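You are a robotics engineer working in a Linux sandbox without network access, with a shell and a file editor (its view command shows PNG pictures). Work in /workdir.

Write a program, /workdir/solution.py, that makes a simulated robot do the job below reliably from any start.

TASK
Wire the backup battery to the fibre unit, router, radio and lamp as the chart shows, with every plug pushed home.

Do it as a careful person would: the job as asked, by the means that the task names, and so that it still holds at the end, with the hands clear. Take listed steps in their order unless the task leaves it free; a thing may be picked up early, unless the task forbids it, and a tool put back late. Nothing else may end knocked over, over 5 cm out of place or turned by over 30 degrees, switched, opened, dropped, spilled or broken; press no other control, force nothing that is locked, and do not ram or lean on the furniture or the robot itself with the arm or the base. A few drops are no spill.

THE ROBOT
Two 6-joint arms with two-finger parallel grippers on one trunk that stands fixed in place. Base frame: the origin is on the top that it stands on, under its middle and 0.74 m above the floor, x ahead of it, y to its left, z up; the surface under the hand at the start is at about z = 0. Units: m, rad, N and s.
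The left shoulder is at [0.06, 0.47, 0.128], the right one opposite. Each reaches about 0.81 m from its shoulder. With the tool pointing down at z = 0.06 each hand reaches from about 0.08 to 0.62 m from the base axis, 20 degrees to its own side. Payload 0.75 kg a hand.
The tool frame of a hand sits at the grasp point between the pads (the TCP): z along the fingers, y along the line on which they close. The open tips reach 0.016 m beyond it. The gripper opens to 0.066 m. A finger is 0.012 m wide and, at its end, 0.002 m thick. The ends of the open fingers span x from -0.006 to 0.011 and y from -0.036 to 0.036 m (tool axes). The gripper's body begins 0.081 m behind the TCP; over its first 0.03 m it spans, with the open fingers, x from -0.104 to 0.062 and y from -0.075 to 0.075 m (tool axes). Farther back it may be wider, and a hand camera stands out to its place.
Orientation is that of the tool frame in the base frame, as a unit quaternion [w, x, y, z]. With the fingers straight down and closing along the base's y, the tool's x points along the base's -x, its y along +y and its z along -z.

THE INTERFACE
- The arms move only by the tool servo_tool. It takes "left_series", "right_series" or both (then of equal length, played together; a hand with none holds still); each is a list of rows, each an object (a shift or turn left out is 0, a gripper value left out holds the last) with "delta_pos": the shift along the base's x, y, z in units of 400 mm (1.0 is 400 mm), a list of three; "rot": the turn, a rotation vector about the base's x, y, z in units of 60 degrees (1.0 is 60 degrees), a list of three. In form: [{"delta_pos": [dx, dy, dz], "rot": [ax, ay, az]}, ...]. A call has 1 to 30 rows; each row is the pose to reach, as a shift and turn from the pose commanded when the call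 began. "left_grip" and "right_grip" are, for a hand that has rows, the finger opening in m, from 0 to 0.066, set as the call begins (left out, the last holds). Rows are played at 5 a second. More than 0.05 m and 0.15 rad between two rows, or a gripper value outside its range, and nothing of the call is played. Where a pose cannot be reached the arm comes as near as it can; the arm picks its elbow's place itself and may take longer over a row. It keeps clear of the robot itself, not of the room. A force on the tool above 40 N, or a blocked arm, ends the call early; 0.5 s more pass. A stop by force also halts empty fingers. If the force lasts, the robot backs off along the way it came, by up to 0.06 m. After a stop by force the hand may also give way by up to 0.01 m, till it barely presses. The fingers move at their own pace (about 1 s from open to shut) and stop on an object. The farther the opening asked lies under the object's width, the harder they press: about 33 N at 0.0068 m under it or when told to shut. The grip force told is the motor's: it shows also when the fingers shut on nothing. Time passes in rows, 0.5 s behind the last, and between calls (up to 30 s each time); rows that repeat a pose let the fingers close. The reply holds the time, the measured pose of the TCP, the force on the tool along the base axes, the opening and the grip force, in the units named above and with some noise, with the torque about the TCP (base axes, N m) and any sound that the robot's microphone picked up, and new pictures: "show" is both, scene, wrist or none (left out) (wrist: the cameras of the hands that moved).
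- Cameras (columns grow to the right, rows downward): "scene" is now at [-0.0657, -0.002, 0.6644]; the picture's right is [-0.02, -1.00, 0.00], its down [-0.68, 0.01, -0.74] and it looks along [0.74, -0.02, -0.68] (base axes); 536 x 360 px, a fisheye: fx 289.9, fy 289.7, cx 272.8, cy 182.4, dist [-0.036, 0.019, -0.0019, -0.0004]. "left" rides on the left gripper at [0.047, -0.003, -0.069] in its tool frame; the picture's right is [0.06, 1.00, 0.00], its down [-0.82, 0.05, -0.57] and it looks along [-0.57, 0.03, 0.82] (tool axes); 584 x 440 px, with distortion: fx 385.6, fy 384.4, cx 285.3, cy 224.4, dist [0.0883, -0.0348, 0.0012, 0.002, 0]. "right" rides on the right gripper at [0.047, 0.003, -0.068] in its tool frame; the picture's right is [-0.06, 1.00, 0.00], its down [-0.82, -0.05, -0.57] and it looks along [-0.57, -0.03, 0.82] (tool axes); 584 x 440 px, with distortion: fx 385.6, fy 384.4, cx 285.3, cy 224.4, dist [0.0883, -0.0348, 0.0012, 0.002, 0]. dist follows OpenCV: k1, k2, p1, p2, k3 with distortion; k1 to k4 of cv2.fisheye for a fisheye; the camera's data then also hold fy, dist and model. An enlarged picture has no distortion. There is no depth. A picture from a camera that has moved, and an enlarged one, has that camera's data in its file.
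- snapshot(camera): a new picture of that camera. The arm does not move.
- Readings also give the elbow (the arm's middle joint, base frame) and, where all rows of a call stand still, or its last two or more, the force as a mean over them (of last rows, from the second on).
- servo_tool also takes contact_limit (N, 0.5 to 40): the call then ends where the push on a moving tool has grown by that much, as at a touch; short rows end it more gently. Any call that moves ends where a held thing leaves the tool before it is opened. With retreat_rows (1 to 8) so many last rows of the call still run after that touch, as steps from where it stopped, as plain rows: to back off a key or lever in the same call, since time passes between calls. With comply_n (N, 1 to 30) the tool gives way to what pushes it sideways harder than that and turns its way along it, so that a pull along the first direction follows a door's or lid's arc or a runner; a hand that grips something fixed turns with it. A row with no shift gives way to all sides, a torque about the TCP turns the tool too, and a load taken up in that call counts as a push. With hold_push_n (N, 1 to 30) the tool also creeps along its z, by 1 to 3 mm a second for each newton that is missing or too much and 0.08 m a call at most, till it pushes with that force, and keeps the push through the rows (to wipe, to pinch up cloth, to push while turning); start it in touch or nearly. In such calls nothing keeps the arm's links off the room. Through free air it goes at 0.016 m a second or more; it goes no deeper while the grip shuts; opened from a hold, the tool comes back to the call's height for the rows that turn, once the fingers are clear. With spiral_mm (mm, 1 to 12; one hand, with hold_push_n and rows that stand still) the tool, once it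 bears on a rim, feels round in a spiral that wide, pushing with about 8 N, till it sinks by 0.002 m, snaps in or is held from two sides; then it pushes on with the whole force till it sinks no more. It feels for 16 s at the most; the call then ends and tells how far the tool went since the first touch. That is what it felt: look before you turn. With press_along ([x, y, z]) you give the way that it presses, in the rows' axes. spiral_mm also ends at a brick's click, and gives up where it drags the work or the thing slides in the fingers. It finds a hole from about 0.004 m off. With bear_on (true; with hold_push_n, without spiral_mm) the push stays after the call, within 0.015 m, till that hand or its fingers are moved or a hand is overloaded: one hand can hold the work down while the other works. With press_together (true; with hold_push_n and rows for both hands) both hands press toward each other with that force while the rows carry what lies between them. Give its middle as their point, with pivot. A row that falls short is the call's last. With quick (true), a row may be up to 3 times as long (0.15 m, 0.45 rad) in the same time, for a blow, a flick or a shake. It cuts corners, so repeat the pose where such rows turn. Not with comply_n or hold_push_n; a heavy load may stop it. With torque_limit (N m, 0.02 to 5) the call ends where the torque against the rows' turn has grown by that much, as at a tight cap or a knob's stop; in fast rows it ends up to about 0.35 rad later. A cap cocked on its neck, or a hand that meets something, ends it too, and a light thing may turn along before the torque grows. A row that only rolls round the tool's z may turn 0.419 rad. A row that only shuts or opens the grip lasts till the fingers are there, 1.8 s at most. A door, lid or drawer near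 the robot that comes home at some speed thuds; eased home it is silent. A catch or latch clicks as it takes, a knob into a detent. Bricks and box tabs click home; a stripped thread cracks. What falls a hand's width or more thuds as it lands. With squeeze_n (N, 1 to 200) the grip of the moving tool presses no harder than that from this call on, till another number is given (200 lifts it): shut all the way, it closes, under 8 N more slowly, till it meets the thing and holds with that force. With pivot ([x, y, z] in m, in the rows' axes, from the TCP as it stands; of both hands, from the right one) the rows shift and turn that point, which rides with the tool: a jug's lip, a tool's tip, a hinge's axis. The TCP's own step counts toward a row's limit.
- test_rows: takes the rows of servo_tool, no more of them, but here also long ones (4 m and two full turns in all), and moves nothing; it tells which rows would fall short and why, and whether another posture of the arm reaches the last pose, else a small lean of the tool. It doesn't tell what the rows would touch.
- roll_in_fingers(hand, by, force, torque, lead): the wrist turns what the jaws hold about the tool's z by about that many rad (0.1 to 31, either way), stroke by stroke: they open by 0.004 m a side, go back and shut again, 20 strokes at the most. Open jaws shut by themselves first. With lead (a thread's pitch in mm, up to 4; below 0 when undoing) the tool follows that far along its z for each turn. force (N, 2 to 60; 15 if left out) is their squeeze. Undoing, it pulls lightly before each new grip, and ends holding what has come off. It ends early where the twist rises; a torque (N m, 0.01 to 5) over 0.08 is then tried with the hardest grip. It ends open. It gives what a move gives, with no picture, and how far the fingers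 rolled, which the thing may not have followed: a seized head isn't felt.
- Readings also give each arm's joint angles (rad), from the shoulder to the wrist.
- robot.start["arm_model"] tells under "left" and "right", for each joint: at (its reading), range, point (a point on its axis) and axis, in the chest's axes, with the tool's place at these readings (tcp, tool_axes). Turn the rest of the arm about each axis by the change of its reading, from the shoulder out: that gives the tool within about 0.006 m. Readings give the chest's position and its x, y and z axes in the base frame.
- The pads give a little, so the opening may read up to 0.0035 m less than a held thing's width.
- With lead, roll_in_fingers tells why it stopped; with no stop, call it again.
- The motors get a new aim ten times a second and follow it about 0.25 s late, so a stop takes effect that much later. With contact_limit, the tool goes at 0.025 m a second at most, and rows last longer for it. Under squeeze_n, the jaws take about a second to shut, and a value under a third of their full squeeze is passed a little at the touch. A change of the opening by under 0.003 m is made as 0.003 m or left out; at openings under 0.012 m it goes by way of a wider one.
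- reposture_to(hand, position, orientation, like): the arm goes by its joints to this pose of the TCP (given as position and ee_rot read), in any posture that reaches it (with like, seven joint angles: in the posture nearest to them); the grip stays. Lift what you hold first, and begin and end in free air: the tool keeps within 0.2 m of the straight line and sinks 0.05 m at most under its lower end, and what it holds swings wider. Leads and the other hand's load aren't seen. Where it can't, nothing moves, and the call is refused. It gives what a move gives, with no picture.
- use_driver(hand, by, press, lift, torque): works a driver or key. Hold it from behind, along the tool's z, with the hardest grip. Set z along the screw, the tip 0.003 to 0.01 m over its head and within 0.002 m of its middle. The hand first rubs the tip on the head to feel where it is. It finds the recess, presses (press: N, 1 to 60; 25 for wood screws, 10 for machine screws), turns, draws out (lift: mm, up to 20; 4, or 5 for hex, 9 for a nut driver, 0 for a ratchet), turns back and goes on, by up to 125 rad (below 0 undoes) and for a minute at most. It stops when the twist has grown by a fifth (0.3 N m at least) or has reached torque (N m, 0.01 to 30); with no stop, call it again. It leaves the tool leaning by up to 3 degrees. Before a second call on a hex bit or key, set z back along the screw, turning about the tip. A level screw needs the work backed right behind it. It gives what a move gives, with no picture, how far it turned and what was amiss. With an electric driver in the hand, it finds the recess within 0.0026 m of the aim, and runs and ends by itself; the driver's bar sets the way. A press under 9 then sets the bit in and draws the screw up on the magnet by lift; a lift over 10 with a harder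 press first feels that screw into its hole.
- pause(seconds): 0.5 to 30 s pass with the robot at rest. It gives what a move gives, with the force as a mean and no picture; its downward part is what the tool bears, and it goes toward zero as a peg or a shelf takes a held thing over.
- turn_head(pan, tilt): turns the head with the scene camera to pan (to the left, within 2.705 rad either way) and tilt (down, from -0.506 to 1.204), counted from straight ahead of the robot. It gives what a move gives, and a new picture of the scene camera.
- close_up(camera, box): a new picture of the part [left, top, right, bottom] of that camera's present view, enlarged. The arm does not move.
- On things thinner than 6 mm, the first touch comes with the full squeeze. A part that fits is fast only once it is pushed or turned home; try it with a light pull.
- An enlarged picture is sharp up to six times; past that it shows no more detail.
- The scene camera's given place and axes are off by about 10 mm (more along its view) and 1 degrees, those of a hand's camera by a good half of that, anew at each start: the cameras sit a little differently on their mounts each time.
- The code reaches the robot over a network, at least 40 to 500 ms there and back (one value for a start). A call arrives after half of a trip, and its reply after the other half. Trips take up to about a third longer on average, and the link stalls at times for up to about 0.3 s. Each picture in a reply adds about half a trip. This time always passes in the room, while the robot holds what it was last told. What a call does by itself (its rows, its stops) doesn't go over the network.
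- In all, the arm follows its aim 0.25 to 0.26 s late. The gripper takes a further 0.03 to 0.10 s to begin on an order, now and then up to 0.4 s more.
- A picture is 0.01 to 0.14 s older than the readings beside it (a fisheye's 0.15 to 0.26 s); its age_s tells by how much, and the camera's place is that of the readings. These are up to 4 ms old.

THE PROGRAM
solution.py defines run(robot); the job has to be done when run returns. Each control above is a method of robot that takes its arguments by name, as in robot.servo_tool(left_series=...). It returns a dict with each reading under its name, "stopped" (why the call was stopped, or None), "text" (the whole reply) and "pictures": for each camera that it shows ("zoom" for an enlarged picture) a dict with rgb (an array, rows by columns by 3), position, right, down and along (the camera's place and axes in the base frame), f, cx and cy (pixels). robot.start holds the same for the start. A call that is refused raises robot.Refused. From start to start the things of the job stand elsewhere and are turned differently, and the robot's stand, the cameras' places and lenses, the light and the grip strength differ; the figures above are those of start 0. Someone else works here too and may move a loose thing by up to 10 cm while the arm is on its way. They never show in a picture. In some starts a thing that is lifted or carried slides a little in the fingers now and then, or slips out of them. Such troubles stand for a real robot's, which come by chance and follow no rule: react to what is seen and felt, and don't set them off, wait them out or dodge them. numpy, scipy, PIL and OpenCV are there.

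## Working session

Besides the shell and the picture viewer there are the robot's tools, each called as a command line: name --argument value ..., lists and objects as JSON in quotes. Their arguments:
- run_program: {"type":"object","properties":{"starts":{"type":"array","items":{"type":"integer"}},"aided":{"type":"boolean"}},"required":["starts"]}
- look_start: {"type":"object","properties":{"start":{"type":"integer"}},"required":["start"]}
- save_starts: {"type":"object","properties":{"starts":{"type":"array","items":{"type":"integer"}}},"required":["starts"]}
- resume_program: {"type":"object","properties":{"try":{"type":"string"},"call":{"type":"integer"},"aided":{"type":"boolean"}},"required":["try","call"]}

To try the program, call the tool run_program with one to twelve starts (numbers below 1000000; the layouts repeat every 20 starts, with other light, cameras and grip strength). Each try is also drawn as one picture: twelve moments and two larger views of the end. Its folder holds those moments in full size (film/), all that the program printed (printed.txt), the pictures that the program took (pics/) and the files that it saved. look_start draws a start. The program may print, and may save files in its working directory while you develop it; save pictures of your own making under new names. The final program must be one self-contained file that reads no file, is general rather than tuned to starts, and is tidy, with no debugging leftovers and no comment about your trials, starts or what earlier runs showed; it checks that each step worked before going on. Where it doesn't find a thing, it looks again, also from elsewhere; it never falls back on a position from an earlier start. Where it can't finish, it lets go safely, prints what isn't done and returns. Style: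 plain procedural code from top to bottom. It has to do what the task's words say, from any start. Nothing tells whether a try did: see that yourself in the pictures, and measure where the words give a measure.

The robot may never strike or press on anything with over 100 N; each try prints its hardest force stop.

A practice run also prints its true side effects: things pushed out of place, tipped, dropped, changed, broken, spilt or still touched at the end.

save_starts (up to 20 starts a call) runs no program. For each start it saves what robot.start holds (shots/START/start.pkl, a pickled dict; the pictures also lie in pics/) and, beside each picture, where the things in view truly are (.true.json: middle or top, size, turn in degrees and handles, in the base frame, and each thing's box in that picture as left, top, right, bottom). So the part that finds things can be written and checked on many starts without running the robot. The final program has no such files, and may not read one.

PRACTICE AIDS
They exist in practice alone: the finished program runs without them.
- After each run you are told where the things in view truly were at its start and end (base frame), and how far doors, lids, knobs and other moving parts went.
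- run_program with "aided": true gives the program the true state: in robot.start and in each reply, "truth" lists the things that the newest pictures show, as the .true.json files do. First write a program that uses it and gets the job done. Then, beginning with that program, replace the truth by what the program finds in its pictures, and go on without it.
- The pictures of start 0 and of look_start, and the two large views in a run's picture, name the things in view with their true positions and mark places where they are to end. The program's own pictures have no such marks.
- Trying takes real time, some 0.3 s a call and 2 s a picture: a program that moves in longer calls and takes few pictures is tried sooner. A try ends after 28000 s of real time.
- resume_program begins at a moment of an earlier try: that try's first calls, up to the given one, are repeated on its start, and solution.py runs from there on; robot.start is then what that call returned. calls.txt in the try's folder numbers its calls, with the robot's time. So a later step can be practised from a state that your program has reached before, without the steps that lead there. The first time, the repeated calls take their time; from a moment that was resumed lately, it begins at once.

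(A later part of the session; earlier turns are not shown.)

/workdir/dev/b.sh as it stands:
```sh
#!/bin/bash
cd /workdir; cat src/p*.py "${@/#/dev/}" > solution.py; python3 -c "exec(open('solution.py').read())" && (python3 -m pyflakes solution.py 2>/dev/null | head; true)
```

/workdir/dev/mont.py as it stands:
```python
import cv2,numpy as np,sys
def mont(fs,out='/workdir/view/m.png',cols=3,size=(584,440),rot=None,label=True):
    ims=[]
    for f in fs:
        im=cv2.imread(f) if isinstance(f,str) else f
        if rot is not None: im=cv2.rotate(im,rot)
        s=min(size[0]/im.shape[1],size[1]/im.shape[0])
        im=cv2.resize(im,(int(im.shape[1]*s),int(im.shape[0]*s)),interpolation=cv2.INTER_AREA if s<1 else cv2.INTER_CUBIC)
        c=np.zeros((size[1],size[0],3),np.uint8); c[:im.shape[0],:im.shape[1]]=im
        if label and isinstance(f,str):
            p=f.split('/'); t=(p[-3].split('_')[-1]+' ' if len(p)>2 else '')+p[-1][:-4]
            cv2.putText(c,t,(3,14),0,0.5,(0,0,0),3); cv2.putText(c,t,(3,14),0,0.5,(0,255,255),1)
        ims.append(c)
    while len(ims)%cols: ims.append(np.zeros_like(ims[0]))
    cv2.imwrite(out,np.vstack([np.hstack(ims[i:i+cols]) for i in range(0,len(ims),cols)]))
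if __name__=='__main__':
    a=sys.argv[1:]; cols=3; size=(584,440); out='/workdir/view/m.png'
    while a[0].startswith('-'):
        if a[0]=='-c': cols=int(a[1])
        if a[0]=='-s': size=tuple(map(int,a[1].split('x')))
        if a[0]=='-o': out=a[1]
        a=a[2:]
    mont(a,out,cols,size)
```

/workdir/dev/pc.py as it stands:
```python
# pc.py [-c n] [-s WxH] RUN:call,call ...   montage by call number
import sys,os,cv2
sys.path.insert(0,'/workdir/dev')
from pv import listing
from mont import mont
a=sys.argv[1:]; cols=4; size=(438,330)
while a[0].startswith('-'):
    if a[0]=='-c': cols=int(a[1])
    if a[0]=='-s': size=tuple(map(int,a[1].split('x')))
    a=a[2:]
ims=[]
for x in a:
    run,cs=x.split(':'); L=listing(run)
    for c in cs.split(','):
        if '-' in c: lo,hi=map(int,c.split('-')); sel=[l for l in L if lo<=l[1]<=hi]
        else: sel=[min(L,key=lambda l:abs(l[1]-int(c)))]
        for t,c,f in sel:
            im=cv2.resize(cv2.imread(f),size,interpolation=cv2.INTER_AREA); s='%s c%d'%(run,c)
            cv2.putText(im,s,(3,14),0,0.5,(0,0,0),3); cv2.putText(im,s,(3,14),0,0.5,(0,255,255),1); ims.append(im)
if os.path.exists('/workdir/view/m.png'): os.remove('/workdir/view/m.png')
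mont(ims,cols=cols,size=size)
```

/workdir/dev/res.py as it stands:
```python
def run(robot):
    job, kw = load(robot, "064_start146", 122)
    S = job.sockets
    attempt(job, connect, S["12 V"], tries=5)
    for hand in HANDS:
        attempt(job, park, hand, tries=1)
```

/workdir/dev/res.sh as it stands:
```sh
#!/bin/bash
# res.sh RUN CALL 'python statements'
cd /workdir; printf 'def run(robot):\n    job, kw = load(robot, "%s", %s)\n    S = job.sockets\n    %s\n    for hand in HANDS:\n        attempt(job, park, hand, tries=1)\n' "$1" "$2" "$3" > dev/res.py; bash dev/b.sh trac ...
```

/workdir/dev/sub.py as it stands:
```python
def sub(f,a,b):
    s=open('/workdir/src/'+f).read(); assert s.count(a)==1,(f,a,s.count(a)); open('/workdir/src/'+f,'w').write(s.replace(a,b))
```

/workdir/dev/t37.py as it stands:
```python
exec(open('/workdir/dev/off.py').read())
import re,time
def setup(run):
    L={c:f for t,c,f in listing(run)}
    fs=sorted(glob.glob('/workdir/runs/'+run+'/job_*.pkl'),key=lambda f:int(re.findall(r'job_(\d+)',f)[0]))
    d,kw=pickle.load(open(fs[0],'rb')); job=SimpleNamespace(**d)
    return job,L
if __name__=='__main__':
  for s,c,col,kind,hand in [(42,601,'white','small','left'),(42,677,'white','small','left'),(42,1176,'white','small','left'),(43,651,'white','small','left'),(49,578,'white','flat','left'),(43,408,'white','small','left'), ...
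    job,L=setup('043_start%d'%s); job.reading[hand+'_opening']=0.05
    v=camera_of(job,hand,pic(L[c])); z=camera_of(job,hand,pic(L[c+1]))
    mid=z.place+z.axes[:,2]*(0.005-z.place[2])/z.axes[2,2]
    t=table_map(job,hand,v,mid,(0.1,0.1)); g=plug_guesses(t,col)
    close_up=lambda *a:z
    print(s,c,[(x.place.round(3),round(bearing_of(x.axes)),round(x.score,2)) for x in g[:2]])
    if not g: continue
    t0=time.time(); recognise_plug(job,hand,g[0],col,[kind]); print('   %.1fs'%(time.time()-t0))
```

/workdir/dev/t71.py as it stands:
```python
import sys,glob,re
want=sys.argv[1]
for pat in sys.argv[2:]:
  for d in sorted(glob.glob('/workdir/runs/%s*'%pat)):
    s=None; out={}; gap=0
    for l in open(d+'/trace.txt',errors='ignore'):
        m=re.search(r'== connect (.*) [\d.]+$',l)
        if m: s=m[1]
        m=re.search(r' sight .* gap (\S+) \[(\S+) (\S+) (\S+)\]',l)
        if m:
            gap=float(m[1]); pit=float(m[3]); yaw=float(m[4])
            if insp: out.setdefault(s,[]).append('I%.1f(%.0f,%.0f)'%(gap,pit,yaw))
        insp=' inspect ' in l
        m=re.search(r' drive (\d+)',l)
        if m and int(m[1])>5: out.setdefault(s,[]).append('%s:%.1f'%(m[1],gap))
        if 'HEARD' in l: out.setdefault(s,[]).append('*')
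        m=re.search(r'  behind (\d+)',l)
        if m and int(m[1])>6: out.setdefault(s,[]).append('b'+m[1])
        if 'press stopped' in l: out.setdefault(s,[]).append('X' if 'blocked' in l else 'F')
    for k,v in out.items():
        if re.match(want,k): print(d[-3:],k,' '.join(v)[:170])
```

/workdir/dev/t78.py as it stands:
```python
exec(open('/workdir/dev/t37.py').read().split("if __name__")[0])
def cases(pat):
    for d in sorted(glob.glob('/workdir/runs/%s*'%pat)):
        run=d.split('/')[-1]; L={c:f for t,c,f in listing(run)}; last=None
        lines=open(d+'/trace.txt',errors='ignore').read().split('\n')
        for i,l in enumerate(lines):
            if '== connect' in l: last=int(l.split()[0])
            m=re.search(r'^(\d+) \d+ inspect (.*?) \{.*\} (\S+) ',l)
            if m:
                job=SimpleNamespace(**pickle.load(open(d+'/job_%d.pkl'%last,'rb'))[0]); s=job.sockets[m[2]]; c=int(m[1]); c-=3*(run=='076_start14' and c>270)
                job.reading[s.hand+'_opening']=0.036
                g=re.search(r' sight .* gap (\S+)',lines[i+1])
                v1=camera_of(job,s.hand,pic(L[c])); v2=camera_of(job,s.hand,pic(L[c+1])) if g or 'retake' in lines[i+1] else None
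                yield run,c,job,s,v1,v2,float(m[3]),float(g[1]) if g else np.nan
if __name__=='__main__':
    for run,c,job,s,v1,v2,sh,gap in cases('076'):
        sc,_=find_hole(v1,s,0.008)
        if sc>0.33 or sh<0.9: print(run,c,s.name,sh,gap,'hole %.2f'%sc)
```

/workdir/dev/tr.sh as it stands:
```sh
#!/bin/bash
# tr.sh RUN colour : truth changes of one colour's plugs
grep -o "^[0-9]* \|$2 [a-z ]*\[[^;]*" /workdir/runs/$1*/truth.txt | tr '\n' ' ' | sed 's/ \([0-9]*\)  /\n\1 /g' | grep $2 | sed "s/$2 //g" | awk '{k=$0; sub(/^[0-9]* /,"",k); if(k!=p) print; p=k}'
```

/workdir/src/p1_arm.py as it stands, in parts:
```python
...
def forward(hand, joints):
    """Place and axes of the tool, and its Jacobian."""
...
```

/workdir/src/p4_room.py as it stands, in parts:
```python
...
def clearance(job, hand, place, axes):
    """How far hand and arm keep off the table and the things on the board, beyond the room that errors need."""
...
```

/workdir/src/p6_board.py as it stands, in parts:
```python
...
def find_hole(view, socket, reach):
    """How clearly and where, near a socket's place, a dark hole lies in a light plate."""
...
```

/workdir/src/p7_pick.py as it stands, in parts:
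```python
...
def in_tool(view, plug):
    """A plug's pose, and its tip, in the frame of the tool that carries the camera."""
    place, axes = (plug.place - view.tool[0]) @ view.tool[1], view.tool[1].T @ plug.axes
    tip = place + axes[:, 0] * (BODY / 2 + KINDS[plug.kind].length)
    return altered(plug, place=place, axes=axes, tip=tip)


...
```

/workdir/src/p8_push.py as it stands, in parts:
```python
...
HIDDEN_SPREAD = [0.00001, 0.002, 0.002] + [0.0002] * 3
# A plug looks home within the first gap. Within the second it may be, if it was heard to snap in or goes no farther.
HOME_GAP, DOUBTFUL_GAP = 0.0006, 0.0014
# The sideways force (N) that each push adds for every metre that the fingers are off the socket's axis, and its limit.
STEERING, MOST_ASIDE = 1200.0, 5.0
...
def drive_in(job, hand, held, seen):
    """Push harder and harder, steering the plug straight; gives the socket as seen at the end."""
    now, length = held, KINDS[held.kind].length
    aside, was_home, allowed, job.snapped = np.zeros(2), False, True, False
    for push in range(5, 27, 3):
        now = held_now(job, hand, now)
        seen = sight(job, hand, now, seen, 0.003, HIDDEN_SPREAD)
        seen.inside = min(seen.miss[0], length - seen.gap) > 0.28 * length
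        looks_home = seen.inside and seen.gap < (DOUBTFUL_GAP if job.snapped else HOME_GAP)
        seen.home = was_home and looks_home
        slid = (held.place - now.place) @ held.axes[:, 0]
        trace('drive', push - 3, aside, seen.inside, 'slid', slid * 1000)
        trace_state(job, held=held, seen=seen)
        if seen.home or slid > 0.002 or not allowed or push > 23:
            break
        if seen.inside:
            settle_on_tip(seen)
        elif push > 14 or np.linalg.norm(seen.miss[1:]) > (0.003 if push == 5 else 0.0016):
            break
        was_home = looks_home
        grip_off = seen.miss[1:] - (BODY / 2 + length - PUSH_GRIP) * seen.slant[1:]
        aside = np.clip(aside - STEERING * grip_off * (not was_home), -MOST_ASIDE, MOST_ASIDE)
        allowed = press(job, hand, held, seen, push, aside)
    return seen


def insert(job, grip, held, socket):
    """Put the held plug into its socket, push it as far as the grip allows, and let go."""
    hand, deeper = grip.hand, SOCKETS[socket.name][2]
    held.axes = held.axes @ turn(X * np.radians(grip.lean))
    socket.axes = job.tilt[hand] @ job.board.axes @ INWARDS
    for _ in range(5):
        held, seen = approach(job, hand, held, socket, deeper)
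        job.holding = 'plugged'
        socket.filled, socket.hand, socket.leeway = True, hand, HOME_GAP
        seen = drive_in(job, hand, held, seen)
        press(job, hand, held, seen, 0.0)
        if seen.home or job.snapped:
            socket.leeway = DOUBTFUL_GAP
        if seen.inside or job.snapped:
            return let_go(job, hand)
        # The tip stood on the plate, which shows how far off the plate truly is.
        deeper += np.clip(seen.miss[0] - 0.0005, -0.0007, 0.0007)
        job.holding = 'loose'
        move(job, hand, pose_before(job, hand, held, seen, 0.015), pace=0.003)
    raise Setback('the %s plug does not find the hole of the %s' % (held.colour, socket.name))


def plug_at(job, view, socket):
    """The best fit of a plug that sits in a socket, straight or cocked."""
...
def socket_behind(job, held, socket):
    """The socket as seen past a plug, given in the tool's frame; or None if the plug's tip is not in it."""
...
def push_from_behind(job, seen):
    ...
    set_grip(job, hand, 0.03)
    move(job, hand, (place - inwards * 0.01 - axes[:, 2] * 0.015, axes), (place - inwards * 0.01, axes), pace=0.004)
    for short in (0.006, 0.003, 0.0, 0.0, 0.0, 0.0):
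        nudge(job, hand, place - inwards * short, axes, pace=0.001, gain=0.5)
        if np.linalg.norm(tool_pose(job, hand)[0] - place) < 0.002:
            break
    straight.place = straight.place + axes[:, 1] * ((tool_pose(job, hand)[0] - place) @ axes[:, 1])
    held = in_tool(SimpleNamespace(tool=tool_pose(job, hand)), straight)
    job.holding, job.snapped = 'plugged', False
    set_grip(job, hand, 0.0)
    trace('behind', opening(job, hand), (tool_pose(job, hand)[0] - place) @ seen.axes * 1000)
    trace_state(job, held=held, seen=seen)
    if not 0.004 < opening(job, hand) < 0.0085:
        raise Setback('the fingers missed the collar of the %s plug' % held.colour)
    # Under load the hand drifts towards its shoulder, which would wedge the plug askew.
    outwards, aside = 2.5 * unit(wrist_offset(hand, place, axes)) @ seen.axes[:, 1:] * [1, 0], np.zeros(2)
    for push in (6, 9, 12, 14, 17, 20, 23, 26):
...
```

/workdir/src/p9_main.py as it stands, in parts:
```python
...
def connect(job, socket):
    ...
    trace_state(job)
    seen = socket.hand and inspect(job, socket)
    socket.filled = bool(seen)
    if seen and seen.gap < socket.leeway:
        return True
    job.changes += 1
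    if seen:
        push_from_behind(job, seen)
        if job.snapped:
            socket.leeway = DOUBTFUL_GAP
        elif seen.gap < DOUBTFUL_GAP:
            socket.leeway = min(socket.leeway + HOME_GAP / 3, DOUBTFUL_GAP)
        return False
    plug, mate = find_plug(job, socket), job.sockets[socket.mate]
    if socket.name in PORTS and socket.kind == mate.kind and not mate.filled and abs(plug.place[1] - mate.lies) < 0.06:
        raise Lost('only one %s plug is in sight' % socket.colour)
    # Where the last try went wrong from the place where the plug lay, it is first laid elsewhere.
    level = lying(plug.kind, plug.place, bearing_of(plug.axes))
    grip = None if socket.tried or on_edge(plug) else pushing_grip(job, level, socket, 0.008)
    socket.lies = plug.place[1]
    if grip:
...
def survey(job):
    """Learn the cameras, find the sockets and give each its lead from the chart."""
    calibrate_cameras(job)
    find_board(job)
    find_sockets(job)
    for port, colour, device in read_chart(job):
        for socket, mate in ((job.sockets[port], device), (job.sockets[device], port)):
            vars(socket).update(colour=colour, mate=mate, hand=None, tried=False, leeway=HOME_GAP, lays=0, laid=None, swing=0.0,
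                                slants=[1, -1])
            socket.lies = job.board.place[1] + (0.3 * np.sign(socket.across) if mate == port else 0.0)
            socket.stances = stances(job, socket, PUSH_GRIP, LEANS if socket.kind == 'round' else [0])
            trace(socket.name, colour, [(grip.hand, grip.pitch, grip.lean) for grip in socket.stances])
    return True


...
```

```bash
cd /workdir && cat > dev/t80.py <<'E'
exec(open('/workdir/dev/t78.py').read().split("if __name__==")[0])
def trace(*a): pass
R={}
for run,c,job,s,view,v2,sh,gap in cases('076'):
    if find_hole(view,s,0.008)[0]>0.55 or v2 is None: continue
    p=plug_at(job,view,s); close_up=lambda *a:v2
    seen=socket_behind(job,in_tool(view,p),s)
    R.setdefault(s.name,{}).setdefault(run[-2:],[]).append('%.1f'%(seen.gap*1000))
for k,v in R.items(): print(k.ljust(10),' | '.join(' '.join(x[:4]) for x in v.values()))
E
python3 dev/t80.py; ls runs/076_start13/job_8*; bash dev/res.sh 076_start13 824 'attempt(job, connect, S["router"], tries=3)'
```

```text
12 V       -0.0 -0.0 -0.1 -0.1 | -0.0 0.0 | -0.2 -0.3 | 0.5 0.3 | 0.1 0.0 | 0.1 -0.1 | 0.3 0.0 0.3 0.1 | 0.3 0.2 | 0.2 0.3 | 0.2 0.2 0.2
router     0.3 0.2 0.3 0.3 | 0.3 0.1 | 0.2 0.2 | 4.8 4.8 1.1 1.5 | 0.9 0.7 0.7 0.7 | 0.2 0.1 | 0.4 0.4 0.4 0.4 | 0.4 0.4 | 0.6 0.5 | 0.4 0.3 0.3
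9 V        0.0 0.1 0.1 0.1 | 0.2 0.6 | 0.1 0.4 | 0.5 0.7 | 0.2 0.2 | 0.3 -0.0 | 0.5 0.5 0.6 0.6 | 0.1 0.4 | 0.4 0.6 | 0.3 0.3 0.4
fibre unit 0.3 0.1 0.1 0.1 | 0.1 0.1 | 0.0 -0.0 | 0.6 0.6 | 0.5 0.4 | 0.1 0.1 | 0.2 0.1 0.2 0.1 | 0.2 0.1 | 0.3 0.2 | 0.2 0.2 0.2
USB A      0.4 0.7 0.7 0.7 | 3.8 2.5 0.1 0.5 | -0.2 -0.1 | 3.4 0.2 0.3 | -0.2 0.1 | -0.0 0.3 | 5.1 -0.2 -0.1 -0.2 | -0.0 0.0 | -0.3 -0.1 | 3.6 -0.2 0.1 0.1
radio      -0.7 -0.6 -0.6 -0.4 | -0.2 -0.2 | -0.2 -0.1 | -0.3 -0.2 | -0.1 -0.0 | -0.1 0.0 | -0.3 6.8 6.3 6.9 | -0.2 -0.1 | -0.2 -0.0 | -0.1 2.5 -0.2 -0.3
USB B      -0.4 -0.3 -0.3 -0.3 | -0.2 -0.0 | -0.1 -0.1 | -0.2 0.1 | -0.1 -0.0 | 0.0 0.1 | -0.5 -0.4 -0.3 -0.3 | -0.2 -0.1 | -0.1 -0.1 | -0.3 -0.2 -0.2
lamp       -0.6 -0.5 -0.3 -0.4 | 0.4 0.4 | 0.4 0.4 | 0.1 0.1 | 0.4 0.3 | 0.5 0.5 | 0.2 0.1 0.1 0.1 | 0.5 0.3 | 0.7 0.7 | 0.3 0.3 0.3
runs/076_start13/job_801.pkl
runs/076_start13/job_804.pkl
runs/076_start13/job_807.pkl
runs/076_start13/job_810.pkl
runs/076_start13/job_814.pkl
runs/076_start13/job_817.pkl
runs/076_start13/job_824.pkl
runs/076_start13/job_827.pkl
runs/076_start13/job_830.pkl
runs/076_start13/job_833.pkl
runs/076_start13/job_840.pkl
runs/076_start13/job_843.pkl
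runs/076_start13/job_846.pkl
```

resume_program --try "076_start13" --call 824 --aided true

```text
start 13: the program ran to its end; ended at 1313 s after 29 calls; force stops 3, the hardest at 40 N; side effects: none; picture: runs/077_start13/film.png
truly, at the start (base frame, m): yellow lead middle [0.327, 0.06, 0.003]; yellow round plug middle [0.315, 0.306, 0.006], turned 3.0 degrees; yellow round plug middle [0.34, -0.185, 0.006], turned -177.0 degrees; blue lead middle [0.447, -0.085, 0.003]; blue round plug middle [0.468, 0.16, 0.006], turned -5.0 degrees; blue round plug middle [0.426, -0.33, 0.006], turned 175.0 degrees; white lead middle [0.52, -0.004, 0.003]; white flat plug middle [0.49, -0.247, 0.005], turned 173.0 degrees; white small flat plug middle [0.551, 0.239, 0.005], turned -7.0 degrees; orange lead middle [0.384, -0.09, 0.003]; orange flat plug middle [0.369, -0.336, 0.005], turned 177.0 degrees; orange round plug middle [0.399, 0.155, 0.006], turned -3.0 degrees
truly, at the end (base frame, m): yellow lead middle [0.382, -0.221, 0.017]; yellow round plug middle [0.28, -0.095, 0.042], turned 89.0 degrees; yellow round plug middle [0.279, -0.37, 0.042], turned 89.0 degrees; blue lead middle [0.382, -0.187, 0.022]; blue round plug middle [0.279, -0.045, 0.042], turned 90.0 degrees; blue round plug middle [0.279, -0.226, 0.042], turned 87.0 degrees; white lead middle [0.399, 0.069, 0.019]; white small flat plug middle [0.281, 0.181, 0.042], turned 92.0 degrees; orange lead middle [0.377, 0.165, 0.018]; orange round plug middle [0.279, 0.325, 0.042], turned 90.0 degrees
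```

```bash
cd /workdir && cut -c1-170 runs/077_start13/trace.txt | sed -E "s/\{'hand.*\} //"; bash dev/tr.sh 077 blue | cut -c1-150 | head -20
```

```text
824 1270 == connect router 1269
826 1272 inspect router 0.965 [11.25 -1.39 -3.034] [-0.005 1.2
827 1272  sight 0.7173 miss [11.25 -0.177 -2.894] gap 1.259 [-0.004 1.235 -0.4574] at [268.9 -222 43.96] [1.762 0.4714 0.6397] F [1.7 1.7 2.1]
828 1272  sight 0.8592 miss [7.903 0.1041 -0.2141] gap 1.505 [-0.004 1.235 -0.4579] at [265.5 -221.7 41.32] [1.762 0.4715 0.6402] F [1.7 1.7 2.1]
834 1285 behind 0.006 [0.4182 -0.1504 0.4824]
834 1285  behind 6 [7.763 -0.053 1.06] [0.000 0.000] [7.7 5.1 0.7]
835 1287  behind 9 [7.749 -0.2694 0.9822] [0.045 -0.3816] [15.2 5.5 0.3]
836 1289  behind 12 [8.777 0.042 0.5283] [0.2709 -0.7352] [19.2 5.8 -0.4]
837 1290  behind 14 [8.764 0.029 0.6527] [0.2355 -0.9254] [27.7 9.1 0.2]
838 1292  behind 17 [8.759 0.024 0.726] [0.2113 -1.16] [27.2 7.4 0.3]
839 1294  behind 20 [8.759 -0.002 0.8253] [0.1915 -1.422] [35.6 10.9 -0.9]
840 1295 press stopped 20 stopped in row 4 (right hand): the force on the tool passed its limit 
840 1295  behind end [8.766 0.6 1.133] [-3.9 -3.3 0.1]
844 1301 == connect router 1301
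846 1302 inspect router 0.9385 [11.89 -1.292 -2.689] [-0.017 1
847 1302  sight 0.6734 miss [11.89 -0.2275 -2.773] gap 0.5403 [-0.016 1.068 -1.821] at [268.9 -222.2 44.18] [1.761 0.4713 0.6397] F [0.3 1.8 3.1]
848 1302  sight 0.8894 miss [8.635 0.052 -0.2287] gap 0.8065 [-0.016 1.068 -1.821] at [265.6 -221.9 41.68] [1.761 0.4715 0.6395] F [0.3 1.8 3.1]
825  round [0.279, -0.045, 0.042] y89 t91 h15 round [0.28, -0.225, 0.042] y88 t91 h18
826 round [0.279, -0.045, 0.042] y89 t91 h15 round [0.28, -0.225, 0.042] y88 t91 h18
834 round [0.279, -0.045, 0.042] y89 t91 h15 round [0.28, -0.225, 0.042] y89 t91 h17
835 round [0.279, -0.045, 0.042] y90 t91 h15 round [0.28, -0.225, 0.042] y89 t91 h17
836 round [0.279, -0.045, 0.042] y90 t91 h15 round [0.279, -0.226, 0.041] y87 t92 h18
838 round [0.279, -0.045, 0.042] y90 t91 h15 round [0.279, -0.226, 0.042] y87 t92 h18
839 round [0.279, -0.045, 0.042] y90 t91 h15 round [0.279, -0.226, 0.042] y87 t91 h18
840 round [0.279, -0.045, 0.042] y90 t91 h15 round [0.279, -0.226, 0.042] y87 t91 h17
853 round [0.279, -0.045, 0.042] y90 t91 h15 round [0.279, -0.226, 0.042] y87 t91 h17 
```

```bash
cd /workdir && python3 dev/t71.py 'USB A' 067 068 069 070 071 072 073 074 075 | cut -c1-220; grep -a "HEARD" runs/*/trace.txt | grep -av snap | cut -c1-100 | head -20
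```

```text
160 USB A 8:4.1 11:3.6 14:3.2 X 17:3.1 I3.5(2,2) b10 b14 b17 X I1.8(1,3) b10 * b14 X I-0.1(0,2) I0.5(-2,-1)
161 USB A 8:5.4 11:3.2 14:3.0 X 17:2.9 I3.1(1,2) b10 b14 * b17 X I0.4(-1,1) I0.9(-4,-0)
162 USB A 8:4.0 11:1.7 14:1.6 F 17:1.7 I1.3(-0,1) b10 b14 b17 X I0.9(0,-4) I1.8(-4,-4) b10 b14 b17 X I0.7(0,-4) I0.8(0,-4)
163 USB A 8:4.6 11:0.4 14:-0.8 I-0.4(0,0) I0.5(-3,-1)
164 USB A 8:2.7 11:2.7 14:2.7 X 17:1.5 I2.1(-0,-0) b10 b14 b17 X I1.2(-1,4) b10 b14 b17 X I1.2(-0,4) b10 b14 b17 X I1.2(-1,4) I2.5(-5,-2) b10 b14 b17 X I1.1(-1,3)
165 USB A 8:3.3 * 11:0.2 F 14:-0.2 I-0.2(2,-0) I0.4(-1,-3)
166 USB A 8:4.5 11:3.7 14:3.2 X 17:1.6 I1.8(0,3) b10 * b14 b17 X I-0.0(-0,1) I0.7(-3,-0)
167 USB A 8:4.2 11:3.3 14:3.0 * X 17:-0.4 I-0.2(1,1) I0.6(-3,-1)
168 USB A 8:3.3 11:-0.3 14:-3.4 I-0.3(1,0) I0.6(-3,-1)
169 USB A 8:3.8 * 11:-0.6 F 14:-0.6 I-0.4(1,0) I0.5(-3,-1)
runs/066_start145/trace.txt:904 1457 HEARD servo_tool thud
runs/067_start164/trace.txt:116 250 HEARD servo_tool thud
runs/067_start164/trace.txt:120 259 HEARD servo_tool thud, thud
runs/076_start16/trace.txt:1117 1888 HEARD servo_tool popTraceback (most recent call last):
  File "/workdir/dev/t71.py", line 6, in <module>
    for l in open(d+'/trace.txt',errors='ignore'):
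             ~~~~^^^^^^^^^^^^^^^^^^^^^^^^^^^^^^^^
FileNotFoundError: [Errno 2] No such file or directory: '/workdir/runs/068_start164/trace.txt'
```

```bash
cd /workdir && python3 - <<'E'
exec(open('/workdir/dev/sub.py').read())
sub('p8_push.py',"""# A plug looks home within the first gap. Within the second it may be, if it was heard to snap in or goes no farther.
HOME_GAP, DOUBTFUL_GAP = 0.0006, 0.0014
""","""# A plug looks home within the gap for its kind. Within the doubtful gap it may be, if it snaps in or goes no farther.
HOME_GAPS, DOUBTFUL_GAP = {'round': 0.00075, 'flat': 0.0005, 'small': 0.0004}, 0.0014
""")
sub('p8_push.py',"(DOUBTFUL_GAP if job.snapped else HOME_GAP)","(DOUBTFUL_GAP if job.snapped else HOME_GAPS[held.kind])")
sub('p8_push.py',"True, hand, HOME_GAP\n","True, hand, HOME_GAPS[socket.kind]\n")
sub('p8_push.py',"""        if seen.home or job.snapped:
            socket.leeway = DOUBTFUL_GAP
""","")
sub('p8_push.py',"""        seen.home = was_home and looks_home
""","")
sub('p8_push.py',"if seen.home or slid","if (was_home and looks_home) or slid")
sub('p8_push.py',"job.holding, job.snapped = 'plugged', False","job.holding = 'plugged'")
sub('p9_main.py',"""        if job.snapped:
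            socket.leeway = DOUBTFUL_GAP
        elif seen.gap < DOUBTFUL_GAP:
            socket.leeway = min(socket.leeway + HOME_GAP / 3, DOUBTFUL_GAP)
""","""        if seen.gap < DOUBTFUL_GAP:
            socket.leeway = min(socket.leeway + 0.0002, DOUBTFUL_GAP)
""")
sub('p9_main.py',"""hand=None, tried=False, leeway=HOME_GAP, lays=0, laid=None, swing=0.0,
                                slants=[1, -1])""","""hand=None, tried=False, lays=0, laid=None, swing=0.0, slants=[1, -1])""")
E
grep -n "HOME_GAP\|leeway\|\.home" src/*.py | cut -c1-170; bash dev/sm.sh 076_start13 130 330 "\|== connect\|HEARD\| drive " | head -60; grep -a SETBACK runs/076_start13/trace.txt | cut -c1-200
```

```text
src/p8_push.py:7:HOME_GAPS, DOUBTFUL_GAP = {'round': 0.00075, 'flat': 0.0005, 'small': 0.0004}, 0.0014
src/p8_push.py:130:        looks_home = seen.inside and seen.gap < (DOUBTFUL_GAP if job.snapped else HOME_GAPS[held.kind])
src/p8_push.py:155:        socket.filled, socket.hand, socket.leeway = True, hand, HOME_GAPS[socket.kind]
src/p9_main.py:183:    if seen and seen.gap < socket.leeway:
src/p9_main.py:189:            socket.leeway = min(socket.leeway + 0.0002, DOUBTFUL_GAP)
131 pick blue round r f0 p0 r0 [0.370 -0.444 0.009] -114.7 0.000 [0 0] [0 0] 
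144 == connect router 246.8
152 pick blue round r f180 p18 r0 [0.424 -0.239 0.010] 138.9 -0.005 [0 0] [0 0] 
179 drive 2 [0.000 0.000] False slid -1.967
182 drive 5 [-0.761 4.887] True slid 0.522
188 drive 8 [-0.761 4.887] True slid -2.209
191 drive 11 [1.909 5] True slid 2.981
195 == connect router 310.6
204 shift [0.312 -0.230 0.010] 125.8 to [0.422 -0.237 0.006] 130 r f0 p-10 r0
209 pick blue round r f0 p-10 r0 [0.312 -0.226 0.008] 125.6 0.000 [0 0] [0 0] 
222 == connect router 363.6
233 pick blue round r f180 p18 r0 [0.426 -0.241 0.009] 127.1 -0.005 [0 0] [0 0] 
260 drive 2 [0.000 0.000] False slid -0.224
263 drive 5 [-0.336 -0.655] True slid 0.176
266 drive 8 [0.439 -0.690] True slid 0.176
269 drive 11 [0.243 -3.35] True slid 0.531
272 drive 14 [-0.540 -5] True slid 3.694
276 == connect router 432.8
292 press stopped 23 : the force on the tool passed its limit 
292  behind end [6.972 1.882 0.098] [-4.2 -2.9 0.6]
296 == connect router 464.5
310 HEARD servo_tool snap
311 press stopped 20 : the force on the tool passed its limit 
311  behind end [9.001 0.985 1.607] [-4.6 -3.2 0.2]
315 == connect router 494.6
323 shift [0.337 -0.186 0.011] -84.53 to [0.362 -0.515 0.006] 170 r f0 p0 r0
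326 pick yellow round r f0 p0 r0 [0.339 -0.181 0.008] -85.78 -0.009 [17 0] [1 0] 
334 526 SETBACK the right arm stopped: stopped in row 15 (right hand): the arm was blocked; the commanded pose is now the measured one
```

```bash
cd /workdir && awk '$1>=160 && $1<=195' runs/076_start13/trace.txt | cut -c1-150; awk '$1>=322 && $1<=345' runs/076_start13/trace.txt | cut -c1-180;  awk '$1>=330 && $1<=337' runs/076_start13/servo.txt | awk '{printf "%d %d |",$1,$3; for(i=4;i<=18;i++) printf " %.2f",$i; print ""}'; python3 dev/pc.py -c 4 -s 438x330 076_start13:172-191
```

```text
160 279 held 0.8724 [-3.333 -0.3584 15.29] [-25.99 -0.6156 20.73] [0.074 13.5 0.6295] 0.011
162 283 held 0.856 [-4.141 -0.6086 16.86] [-27 -0.7343 21.37] [0.056 11.16 0.3055] 0.011
163 283  hole 0.7595
163 283  sight 0.9909 miss [-27.23 -1.846 0.067] gap 36.55 [0.1126 -0.7901 0.3145] at [269 -223 43.52] [1.642 -0.1404 0.9508] F [1.7 1 4.8]
165 285  hole 0.8655
165 285  sight 0.9545 miss [-24.33 -0.6975 2.69] gap 29.89 [-0.2605 2.145 0.4085] at [269.1 -223.1 44.04] [1.671 0.1252 0.8201] F [8 6.6 -2.1]
167 287  hole 0.8612
167 287  sight 0.9233 miss [-15.77 -0.2366 -1.109] gap 26.56 [0.4002 -0.032 0.1774] at [269 -222.9 43.99] [1.796 0.3769 0.7498] F [-0.4 -0.6 1.5]
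168 287 held 0.8361 [-4.36 -0.6823 17.3] [-27.27 -0.739 21.54] [0.042 10.49 0.1362] 0.011
170 289  sight 0.8411 miss [-15.23 -0.011 1.992] gap 22.01 [-0.2099 0.321 -0.065] at [268.1 -222.8 43.74] [1.796 0.3717 0.7489] F [8.8 6.2 -2.1]
172 291  sight 0.8889 miss [-10.73 -0.6018 1.103] gap 18.67 [-0.1803 0.3084 -0.002] at [268.1 -222.7 43.99] [1.795 0.3643 0.748] F [8.4 6.4 -1.4]
174 293  sight 0.8738 miss [-7.587 0.2208 1.076] gap 15.6 [-0.1721 0.1882 -0.039] at [268.1 -222.8 44.08] [1.795 0.3619 0.7473] F [5.1 3.4 -3.1]
176 295  sight 0.8681 miss [-1.755 1.402 0.7058] gap 10.28 [0.072 -0.2412 0.091] at [268.1 -222.7 44.28] [1.795 0.3619 0.7472] F [7.5 6.1 -2.4]
178 297 held 0.8267 [-5.832 -1.216 20.14] [-29.05 -1.019 22.04] [0.024 4.671 -0.4867] 0.011
179 297  sight 0.8594 miss [3.575 0.9432 -1.093] gap 7.572 [0.029 -6.044 0.6284] at [268.1 -222.7 44.58] [1.796 0.3621 0.7475] F [8.4 6.2 -1.8]
179 297 drive 2 [0.000 0.000] False slid -1.967
181 299 held 0.8117 [-3.959 -0.593 16.6] [-26.77 -0.7395 21.35] [0.1397 11.77 0.3484] 0.011
182 299  sight 0.9973 miss [4.953 -1.519 3.615] gap 0.5933 [-0.5127 1.181 -0.4679] at [268.1 -222.1 44.77] [1.795 0.3621 0.7473] F [10.7 5.3 -7.4]
182 299 drive 5 [-0.761 4.887] True slid 0.522
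184 301 held 0.8158 [-5.864 -1.398 21.29] [-28.95 -1.377 24.48] [0.1236 7.852 -0.062] 0.011
185 301  retake 0.000 2
186 301  retake 0.000 2
187 301  retake 0.000 2
188 301  retake 0.000 1
188 301  sight 0.000 miss [11.52 -2.27 1.18] gap 1.26 [-0.6083 -2.424 -0.5134] at [271.8 -222.8 48.34] [1.795 0.3621 0.7473] F [20.9 9.1 -5.6]
188 301 drive 8 [-0.761 4.887] True slid -2.209
190 304 held 0.8061 [-1.747 -0.2762 15.04] [-23.11 -0.9786 24.31] [0.4889 23.47 1.675] 0.011
191 304  sight 0.9897 miss [7.999 -0.3409 1.213] gap -1.065 [-0.5106 12.94 -2.718] at [272.9 -223.6 49.68] [1.796 0.362 0.7476] F [20 6.5 -3.4]
191 304 drive 11 [1.909 5] True slid 2.981
195 311 == connect router 310.6
323 505 shift [0.3373 -0.1866 0.011] -84.53 to [0.3623 -0.5155 0.006] 170 {'hand': 'right', 'facing': 0, 'pitch': 0, 'roll': 0}
326 509 recognise yellow round 1.389 0.8578 lead 1.389 [0.3396 -0.1814 0.008] bearing -85.78 tilt [0.3283 2.549] 0.006 0
326 509 pick yellow round {'hand': 'right', 'facing': 0, 'pitch': 0, 'roll': 0} [0.3396 -0.1814 0.008] -85.78 -0.009 [17 0] [1 0] 
328 512 recognise yellow round 1.291 0.839 lead 1.291 [0.3394 -0.1822 0.007] bearing -85.83 tilt [-0.071 3.98] 0.006 0
331 518  down [-1.125 2.057 0.3662] 0.018
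334 526 SETBACK the right arm stopped: stopped in row 15 (right hand): the arm was blocked; the commanded pose is now the measured one
340 543 look right -0.1866 []
342 547 look right -0.3366 [[0.3713 -0.3126 1.342]]
343 547 recognise yellow round 1.428 0.9643 lead 1.428 [0.3733 -0.3122 0.020] bearing -80.45 tilt [12.07 -0.8442] 0.006 0
345 552 shift [0.3733 -0.3122 0.020] -80.45 to [0.3623 -0.5155 0.006] 170 {'hand': 'right', 'facing': 0, 'pitch': 0, 'roll': 0}
330 0 | 0.83 0.33 1.80 0.00 1.00 -0.81 0.83 0.34 1.80 -0.00 1.01 -0.81 1.30 0.70 4.00
331 0 | 0.83 0.36 1.82 0.00 0.96 -0.82 0.83 0.37 1.81 0.00 0.97 -0.82 0.80 0.90 4.90
332 0 | 0.83 0.36 1.82 0.00 0.96 -0.82 0.83 0.37 1.81 -0.00 0.96 -0.82 4.10 3.40 4.40
333 0 | 0.82 0.27 1.76 0.00 1.07 -0.82 0.83 0.30 1.77 -0.00 1.07 -0.82 1.10 1.00 -6.80
334 1 | -0.19 0.16 1.72 0.01 1.24 -1.83 0.46 0.07 1.94 0.09 1.15 -1.34 2.30 5.50 -0.20
335 0 | 0.45 0.20 2.05 0.10 0.90 -1.37 0.46 0.21 2.04 0.09 0.91 -1.36 -3.10 2.70 17.00
336 0 | 0.45 0.20 2.05 0.10 0.90 -1.37 0.46 0.20 2.04 0.09 0.91 -1.36 1.20 1.90 3.10
337 0 | 0.45 0.11 1.99 0.08 1.00 -1.35 0.46 0.15 2.00 0.07 1.01 -1.36 0.60 2.90 -6.30
```

View /workdir/view/m.png

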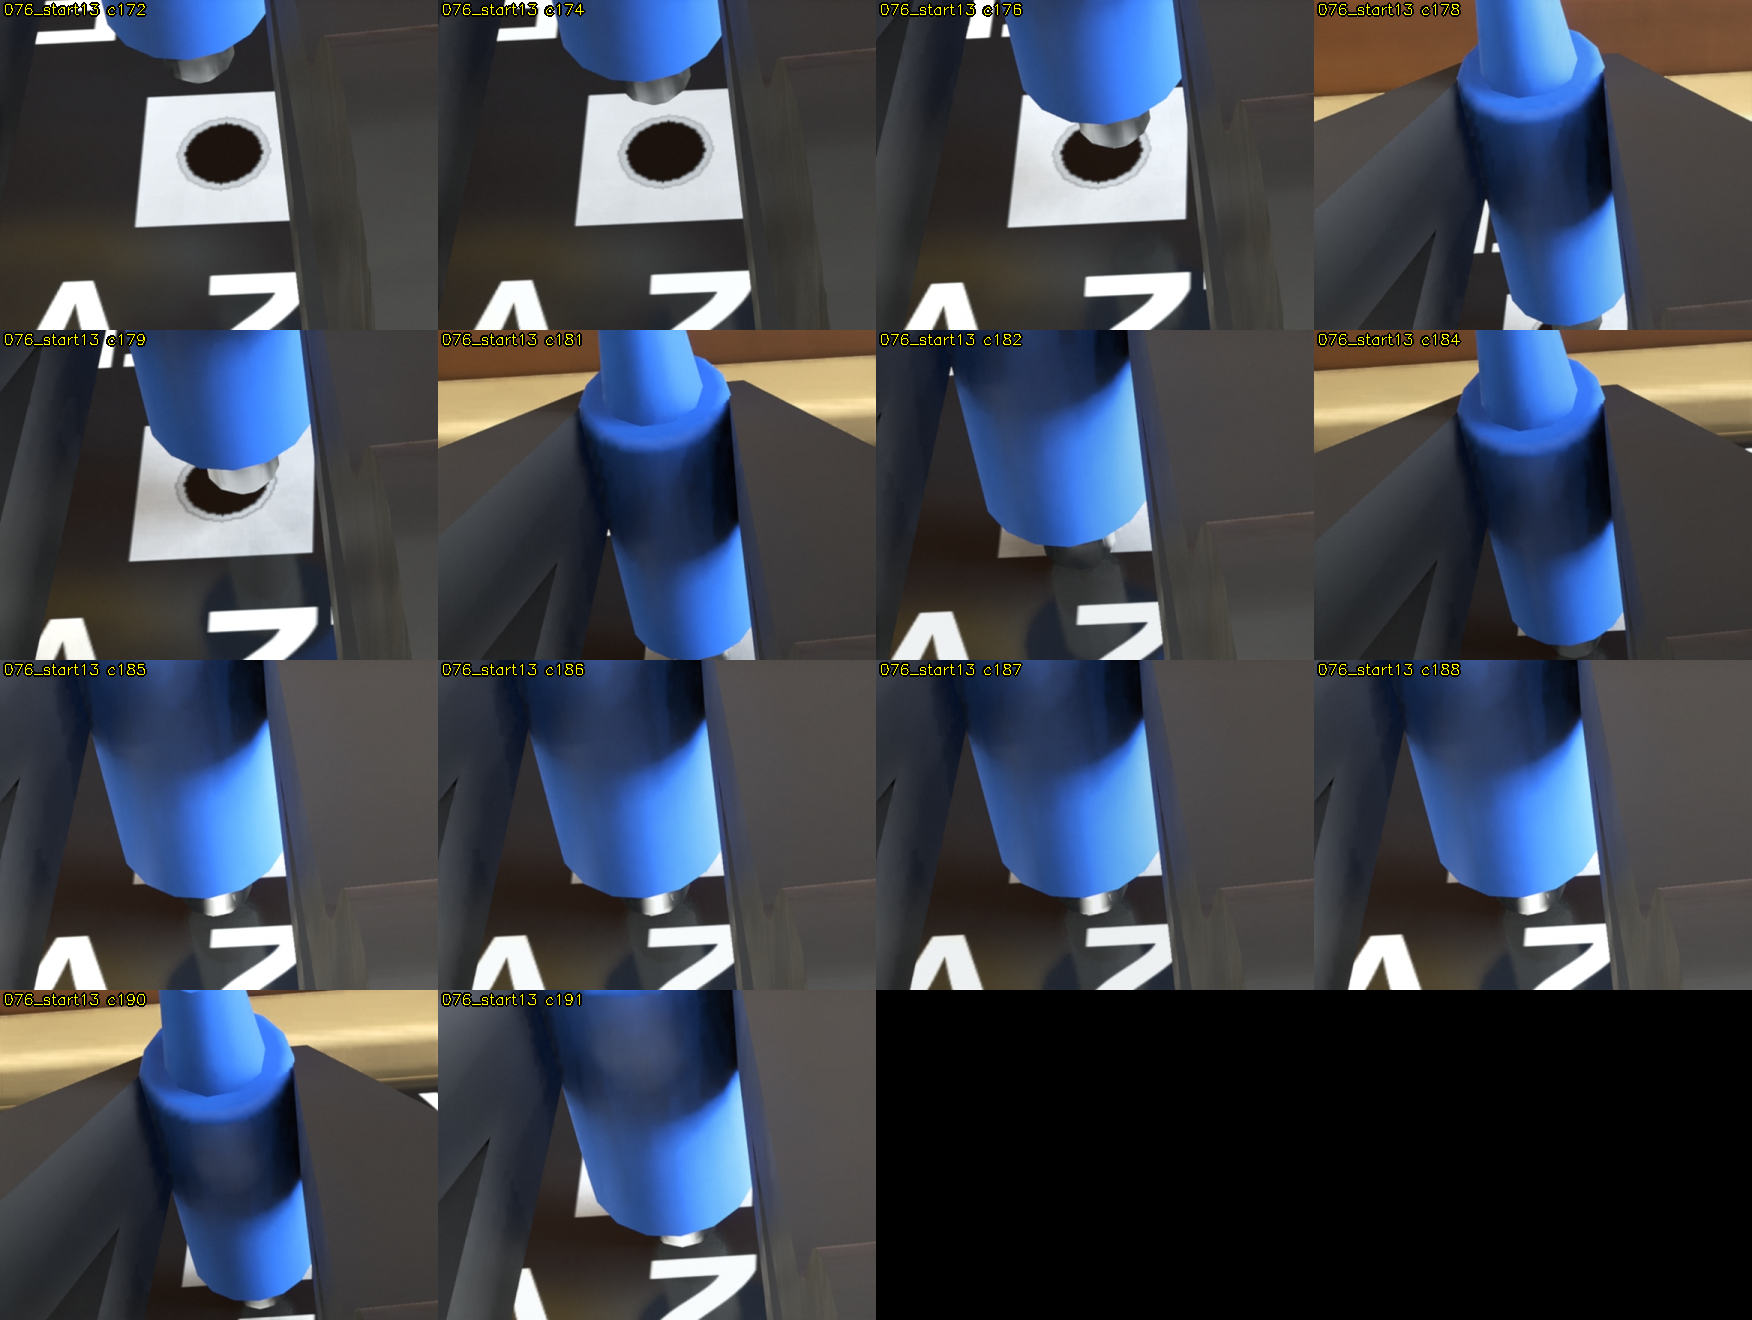

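```bash
cd /workdir && cat > dev/t81.py <<'E'
import sys,glob,re,numpy as np
n=0
for pat in sys.argv[1:]:
  for d in sorted(glob.glob('/workdir/runs/%s*'%pat)):
    seq=[];last=None;done=None
    for l in open(d+'/trace.txt',errors='ignore'):
        m=re.search(r' sight (\S+) miss \[(\S+) (\S+) (\S+)\] gap (\S+)',l)
        if m: last=[float(m[k]) for k in range(1,6)]
        m=re.search(r'^(\d+) \d+ drive (\d+) .* (True|False)',l)
        if m:
            if m[2]=='2': seq=[]
            if m[3]=='True': seq.append((int(m[1]),last))
        m=re.search(r'^(\d+) \d+ inspect (.*?) \{.*\} (\S+) ',l)
        if m and seq:
            n+=1; a=np.array([s[1] for s in seq]); ok=float(m[3])>0.6
            if not ok or np.abs(a[:,2]).max()>1.2 or np.abs(a[:,3]).max()>1.8: print(d[-12:],seq[0][0],m[2],'ok' if ok else 'FELL',' '.join('(%.1f %.1f %.1f g%.1f)'%tuple(r[1:]) for r in a))
            seq=[]
print(n)
E
python3 dev/t81.py 053 058 064 066 067 076 | cut -c1-190
```

```text
053_start100 410 USB A ok (3.0 -0.0 -0.0 g6.1) (3.3 -0.1 0.0 g5.6) (5.1 -0.1 0.2 g3.6) (5.6 -0.0 -0.0 g3.3) (9.8 -2.6 -0.4 g-0.3)
053_start103 706 lamp ok (3.5 0.0 -0.3 g5.6) (5.8 0.2 0.2 g2.6) (9.3 0.1 -0.2 g0.2) (9.4 -2.2 -0.4 g0.1)
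053_start106 662 USB B ok (4.4 -0.0 0.1 g4.4) (5.9 -0.1 -0.1 g3.2) (9.8 1.6 0.1 g-0.7) (10.0 1.0 -0.1 g-0.7)
058_start120 491 radio ok (3.3 -0.1 0.1 g2.9) (7.1 1.2 -0.1 g-0.6) (6.9 0.2 0.1 g-0.5)
058_start128 145 12 V FELL (3.6 -0.1 -0.7 g6.4) (3.9 -0.0 -0.2 g5.1) (4.6 0.0 -0.1 g4.4) (4.8 0.0 0.1 g4.0) (5.2 -0.0 -0.2 g4.9) (4.9 0.0 0.0 g4.8) (5.0 -0.1 0.1 g4.6)
058_start128 264 12 V ok (2.8 0.2 -0.3 g6.4) (3.7 0.1 0.0 g5.2) (4.6 0.2 -0.0 g4.4) (5.4 -0.2 2.1 g0.4) (12.3 -1.0 0.0 g-2.8)
064_start141 665 USB B ok (3.2 -0.2 -0.0 g5.9) (4.8 -0.1 0.1 g4.1) (5.9 -0.7 2.5 g-0.1) (13.0 -0.5 -0.0 g1.3) (12.8 -0.7 0.1 g1.3)
064_start143 571 radio ok (2.1 0.1 -0.3 g3.7) (2.9 -0.2 0.0 g2.4) (3.1 -0.2 -0.0 g2.2) (6.5 1.3 -0.2 g-0.7) (6.0 0.9 0.1 g-0.6)
064_start145 543 radio ok (2.5 -0.7 -0.2 g4.2) (2.9 -0.3 0.2 g3.2) (7.2 0.1 0.0 g-0.8) (7.1 2.5 -0.0 g-0.8)
064_start147 512 radio ok (2.6 -0.3 0.0 g3.9) (4.0 -0.0 1.0 g0.8) (9.1 0.4 -0.9 g-0.9) (7.6 3.1 -0.2 g-0.7)
066_start145 1034 fibre unit ok (2.9 0.0 0.4 g6.1) (6.5 -0.0 0.0 g2.9) (9.4 -2.2 -0.2 g0.1) (9.4 -2.6 0.0 g0.0)
067_start165 333 fibre unit ok (4.8 -0.1 -0.3 g4.2) (9.0 -0.1 0.2 g0.6) (9.5 -0.1 3.1 g-4.6)
067_start169 354 fibre unit ok (3.6 -0.0 -0.2 g6.5) (4.4 -0.0 0.2 g4.8) (5.5 0.2 2.3 g-0.0) (11.8 -0.2 0.4 g1.3)
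067_start169 514 radio ok (2.1 -0.6 0.2 g4.0) (7.9 0.1 -0.1 g-0.8) (7.5 1.3 -0.1 g-0.9)
/076_start13 107 12 V ok (3.3 1.2 -0.6 g6.7) (5.7 -0.3 -1.9 g5.0) (9.0 0.2 -0.2 g0.4) (8.7 0.3 0.0 g0.4)
/076_start13 182 router FELL (5.0 -1.5 3.6 g0.6) (11.5 -2.3 1.2 g1.3) (8.0 -0.3 1.2 g-1.1)
/076_start13 263 router ok (4.9 -0.6 -0.6 g5.1) (6.7 -0.7 -2.8 g5.2) (4.4 -0.0 -0.6 g5.0) (3.2 0.5 0.7 g4.8)
/076_start13 400 9 V ok (9.0 -0.6 -2.3 g3.8) (5.6 0.4 1.0 g2.2) (8.8 0.1 -0.1 g0.3) (8.7 0.1 0.0 g0.3)
/076_start13 554 USB A ok (2.9 -0.1 -0.1 g6.4) (4.2 -0.1 -0.0 g5.0) (5.7 -0.0 2.5 g1.1) (8.4 -0.4 -2.6 g2.8) (5.9 -0.1 -0.4 g3.1)
/076_start14 193 router ok (3.1 -0.6 0.8 g4.9) (10.8 -0.5 -3.0 g2.6) (8.7 0.2 -0.4 g0.8) (8.2 0.4 -0.1 g0.8)
/076_start18 521 radio ok (2.2 -0.5 0.1 g4.1) (5.7 -0.1 0.5 g-0.1) (8.0 1.9 -0.4 g-0.8)
/076_start19 621 USB B ok (2.8 -0.2 0.1 g6.0) (4.2 -0.1 0.1 g4.6) (7.1 0.2 1.8 g-0.2) (11.4 -0.5 -1.6 g-0.7)
404
```

```bash
cd /workdir && cat > dev/t82.py <<'E'
exec(open('/workdir/dev/t37.py').read().split("if __name__")[0])
job,L=setup('076_start13'); S=np.loadtxt('/workdir/runs/076_start13/servo.txt')
for r in S[(S[:,0]>=333)&(S[:,0]<=335)]:
    for q in (r[3:9],r[9:15]):
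        p,a,_=forward('right',q); print(int(r[0]),p,a[:,2],clearance(job,'right',p,a))
E
python3 dev/t82.py; grep -a "SETBACK.*blocked" runs/0[4-7]*/trace.txt | cut -c1-100; python3 dev/pc.py -c 4 -s 438x330 076_start13:320-343
```

```text
333 [ 0.343 -0.165  0.07 ] [ 0.03   0.037 -0.999] 0.034136783059926804
333 [ 0.338 -0.169  0.054] [ 0.004  0.002 -1.   ] 0.025624523727485703
334 [ 0.45  -0.542  0.123] [ 0.02   0.002 -1.   ] 0.097
334 [ 0.365 -0.302  0.098] [-0.047  0.065 -0.997] 0.07917791348938767
335 [ 0.368 -0.302  0.023] [-0.04   0.07  -0.997] 0.039681869773833936
335 [ 0.37  -0.302  0.023] [-0.043  0.061 -0.997] 0.04048958877171211
runs/042_start23/trace.txt:465 702 SETBACK the left arm stopped: stopped in row 9 (left hand): the a
runs/043_start41/trace.txt:676 1075 SETBACK the right arm stopped: stopped in row 13 (right hand): t
runs/043_start41/trace.txt:710 1145 SETBACK the right arm stopped: stopped in row 10 (right hand): t
runs/043_start41/trace.txt:989 1603 SETBACK the left arm stopped: stopped in row 14 (left hand): the
runs/043_start41/trace.txt:1012 1649 SETBACK the left arm stopped: stopped in row 11 (left hand): th
runs/043_start41/trace.txt:1034 1695 SETBACK the left arm stopped: stopped in row 11 (left hand): th
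runs/043_start42/trace.txt:890 1640 SETBACK the right arm stopped: stopped in row 9 (right hand): th
runs/043_start44/trace.txt:973 1989 SETBACK the right arm stopped: stopped in row 13 (right hand): t
runs/043_start44/trace.txt:996 2050 SETBACK the right arm stopped: stopped in row 13 (right hand): t
runs/043_start44/trace.txt:1104 2298 SETBACK the right arm stopped: stopped in row 12 (right hand): 
runs/044_start62/trace.txt:1079 1821 SETBACK the right arm stopped: stopped in row 17 (right hand): 
runs/045_start82/trace.txt:476 850 SETBACK the right arm stopped: stopped in row 15 (right hand): th
runs/045_start86/trace.txt:1274 2267 SETBACK the left arm stopped: stopped in row 13 (left hand): th
runs/045_start86/trace.txt:1296 2312 SETBACK the left arm stopped: stopped in row 22 (left hand): th
runs/045_start86/trace.txt:1317 2359 SETBACK the left arm stopped: stopped in row 10 (left hand): th
runs/045_start86/trace.txt:1339 2401 SETBACK the left arm stopped: stopped in row 10 (left hand): th
runs/076_start13/trace.txt:334 526 SETBACK the right arm stopped: stopped in row 15 (right hand): th
```

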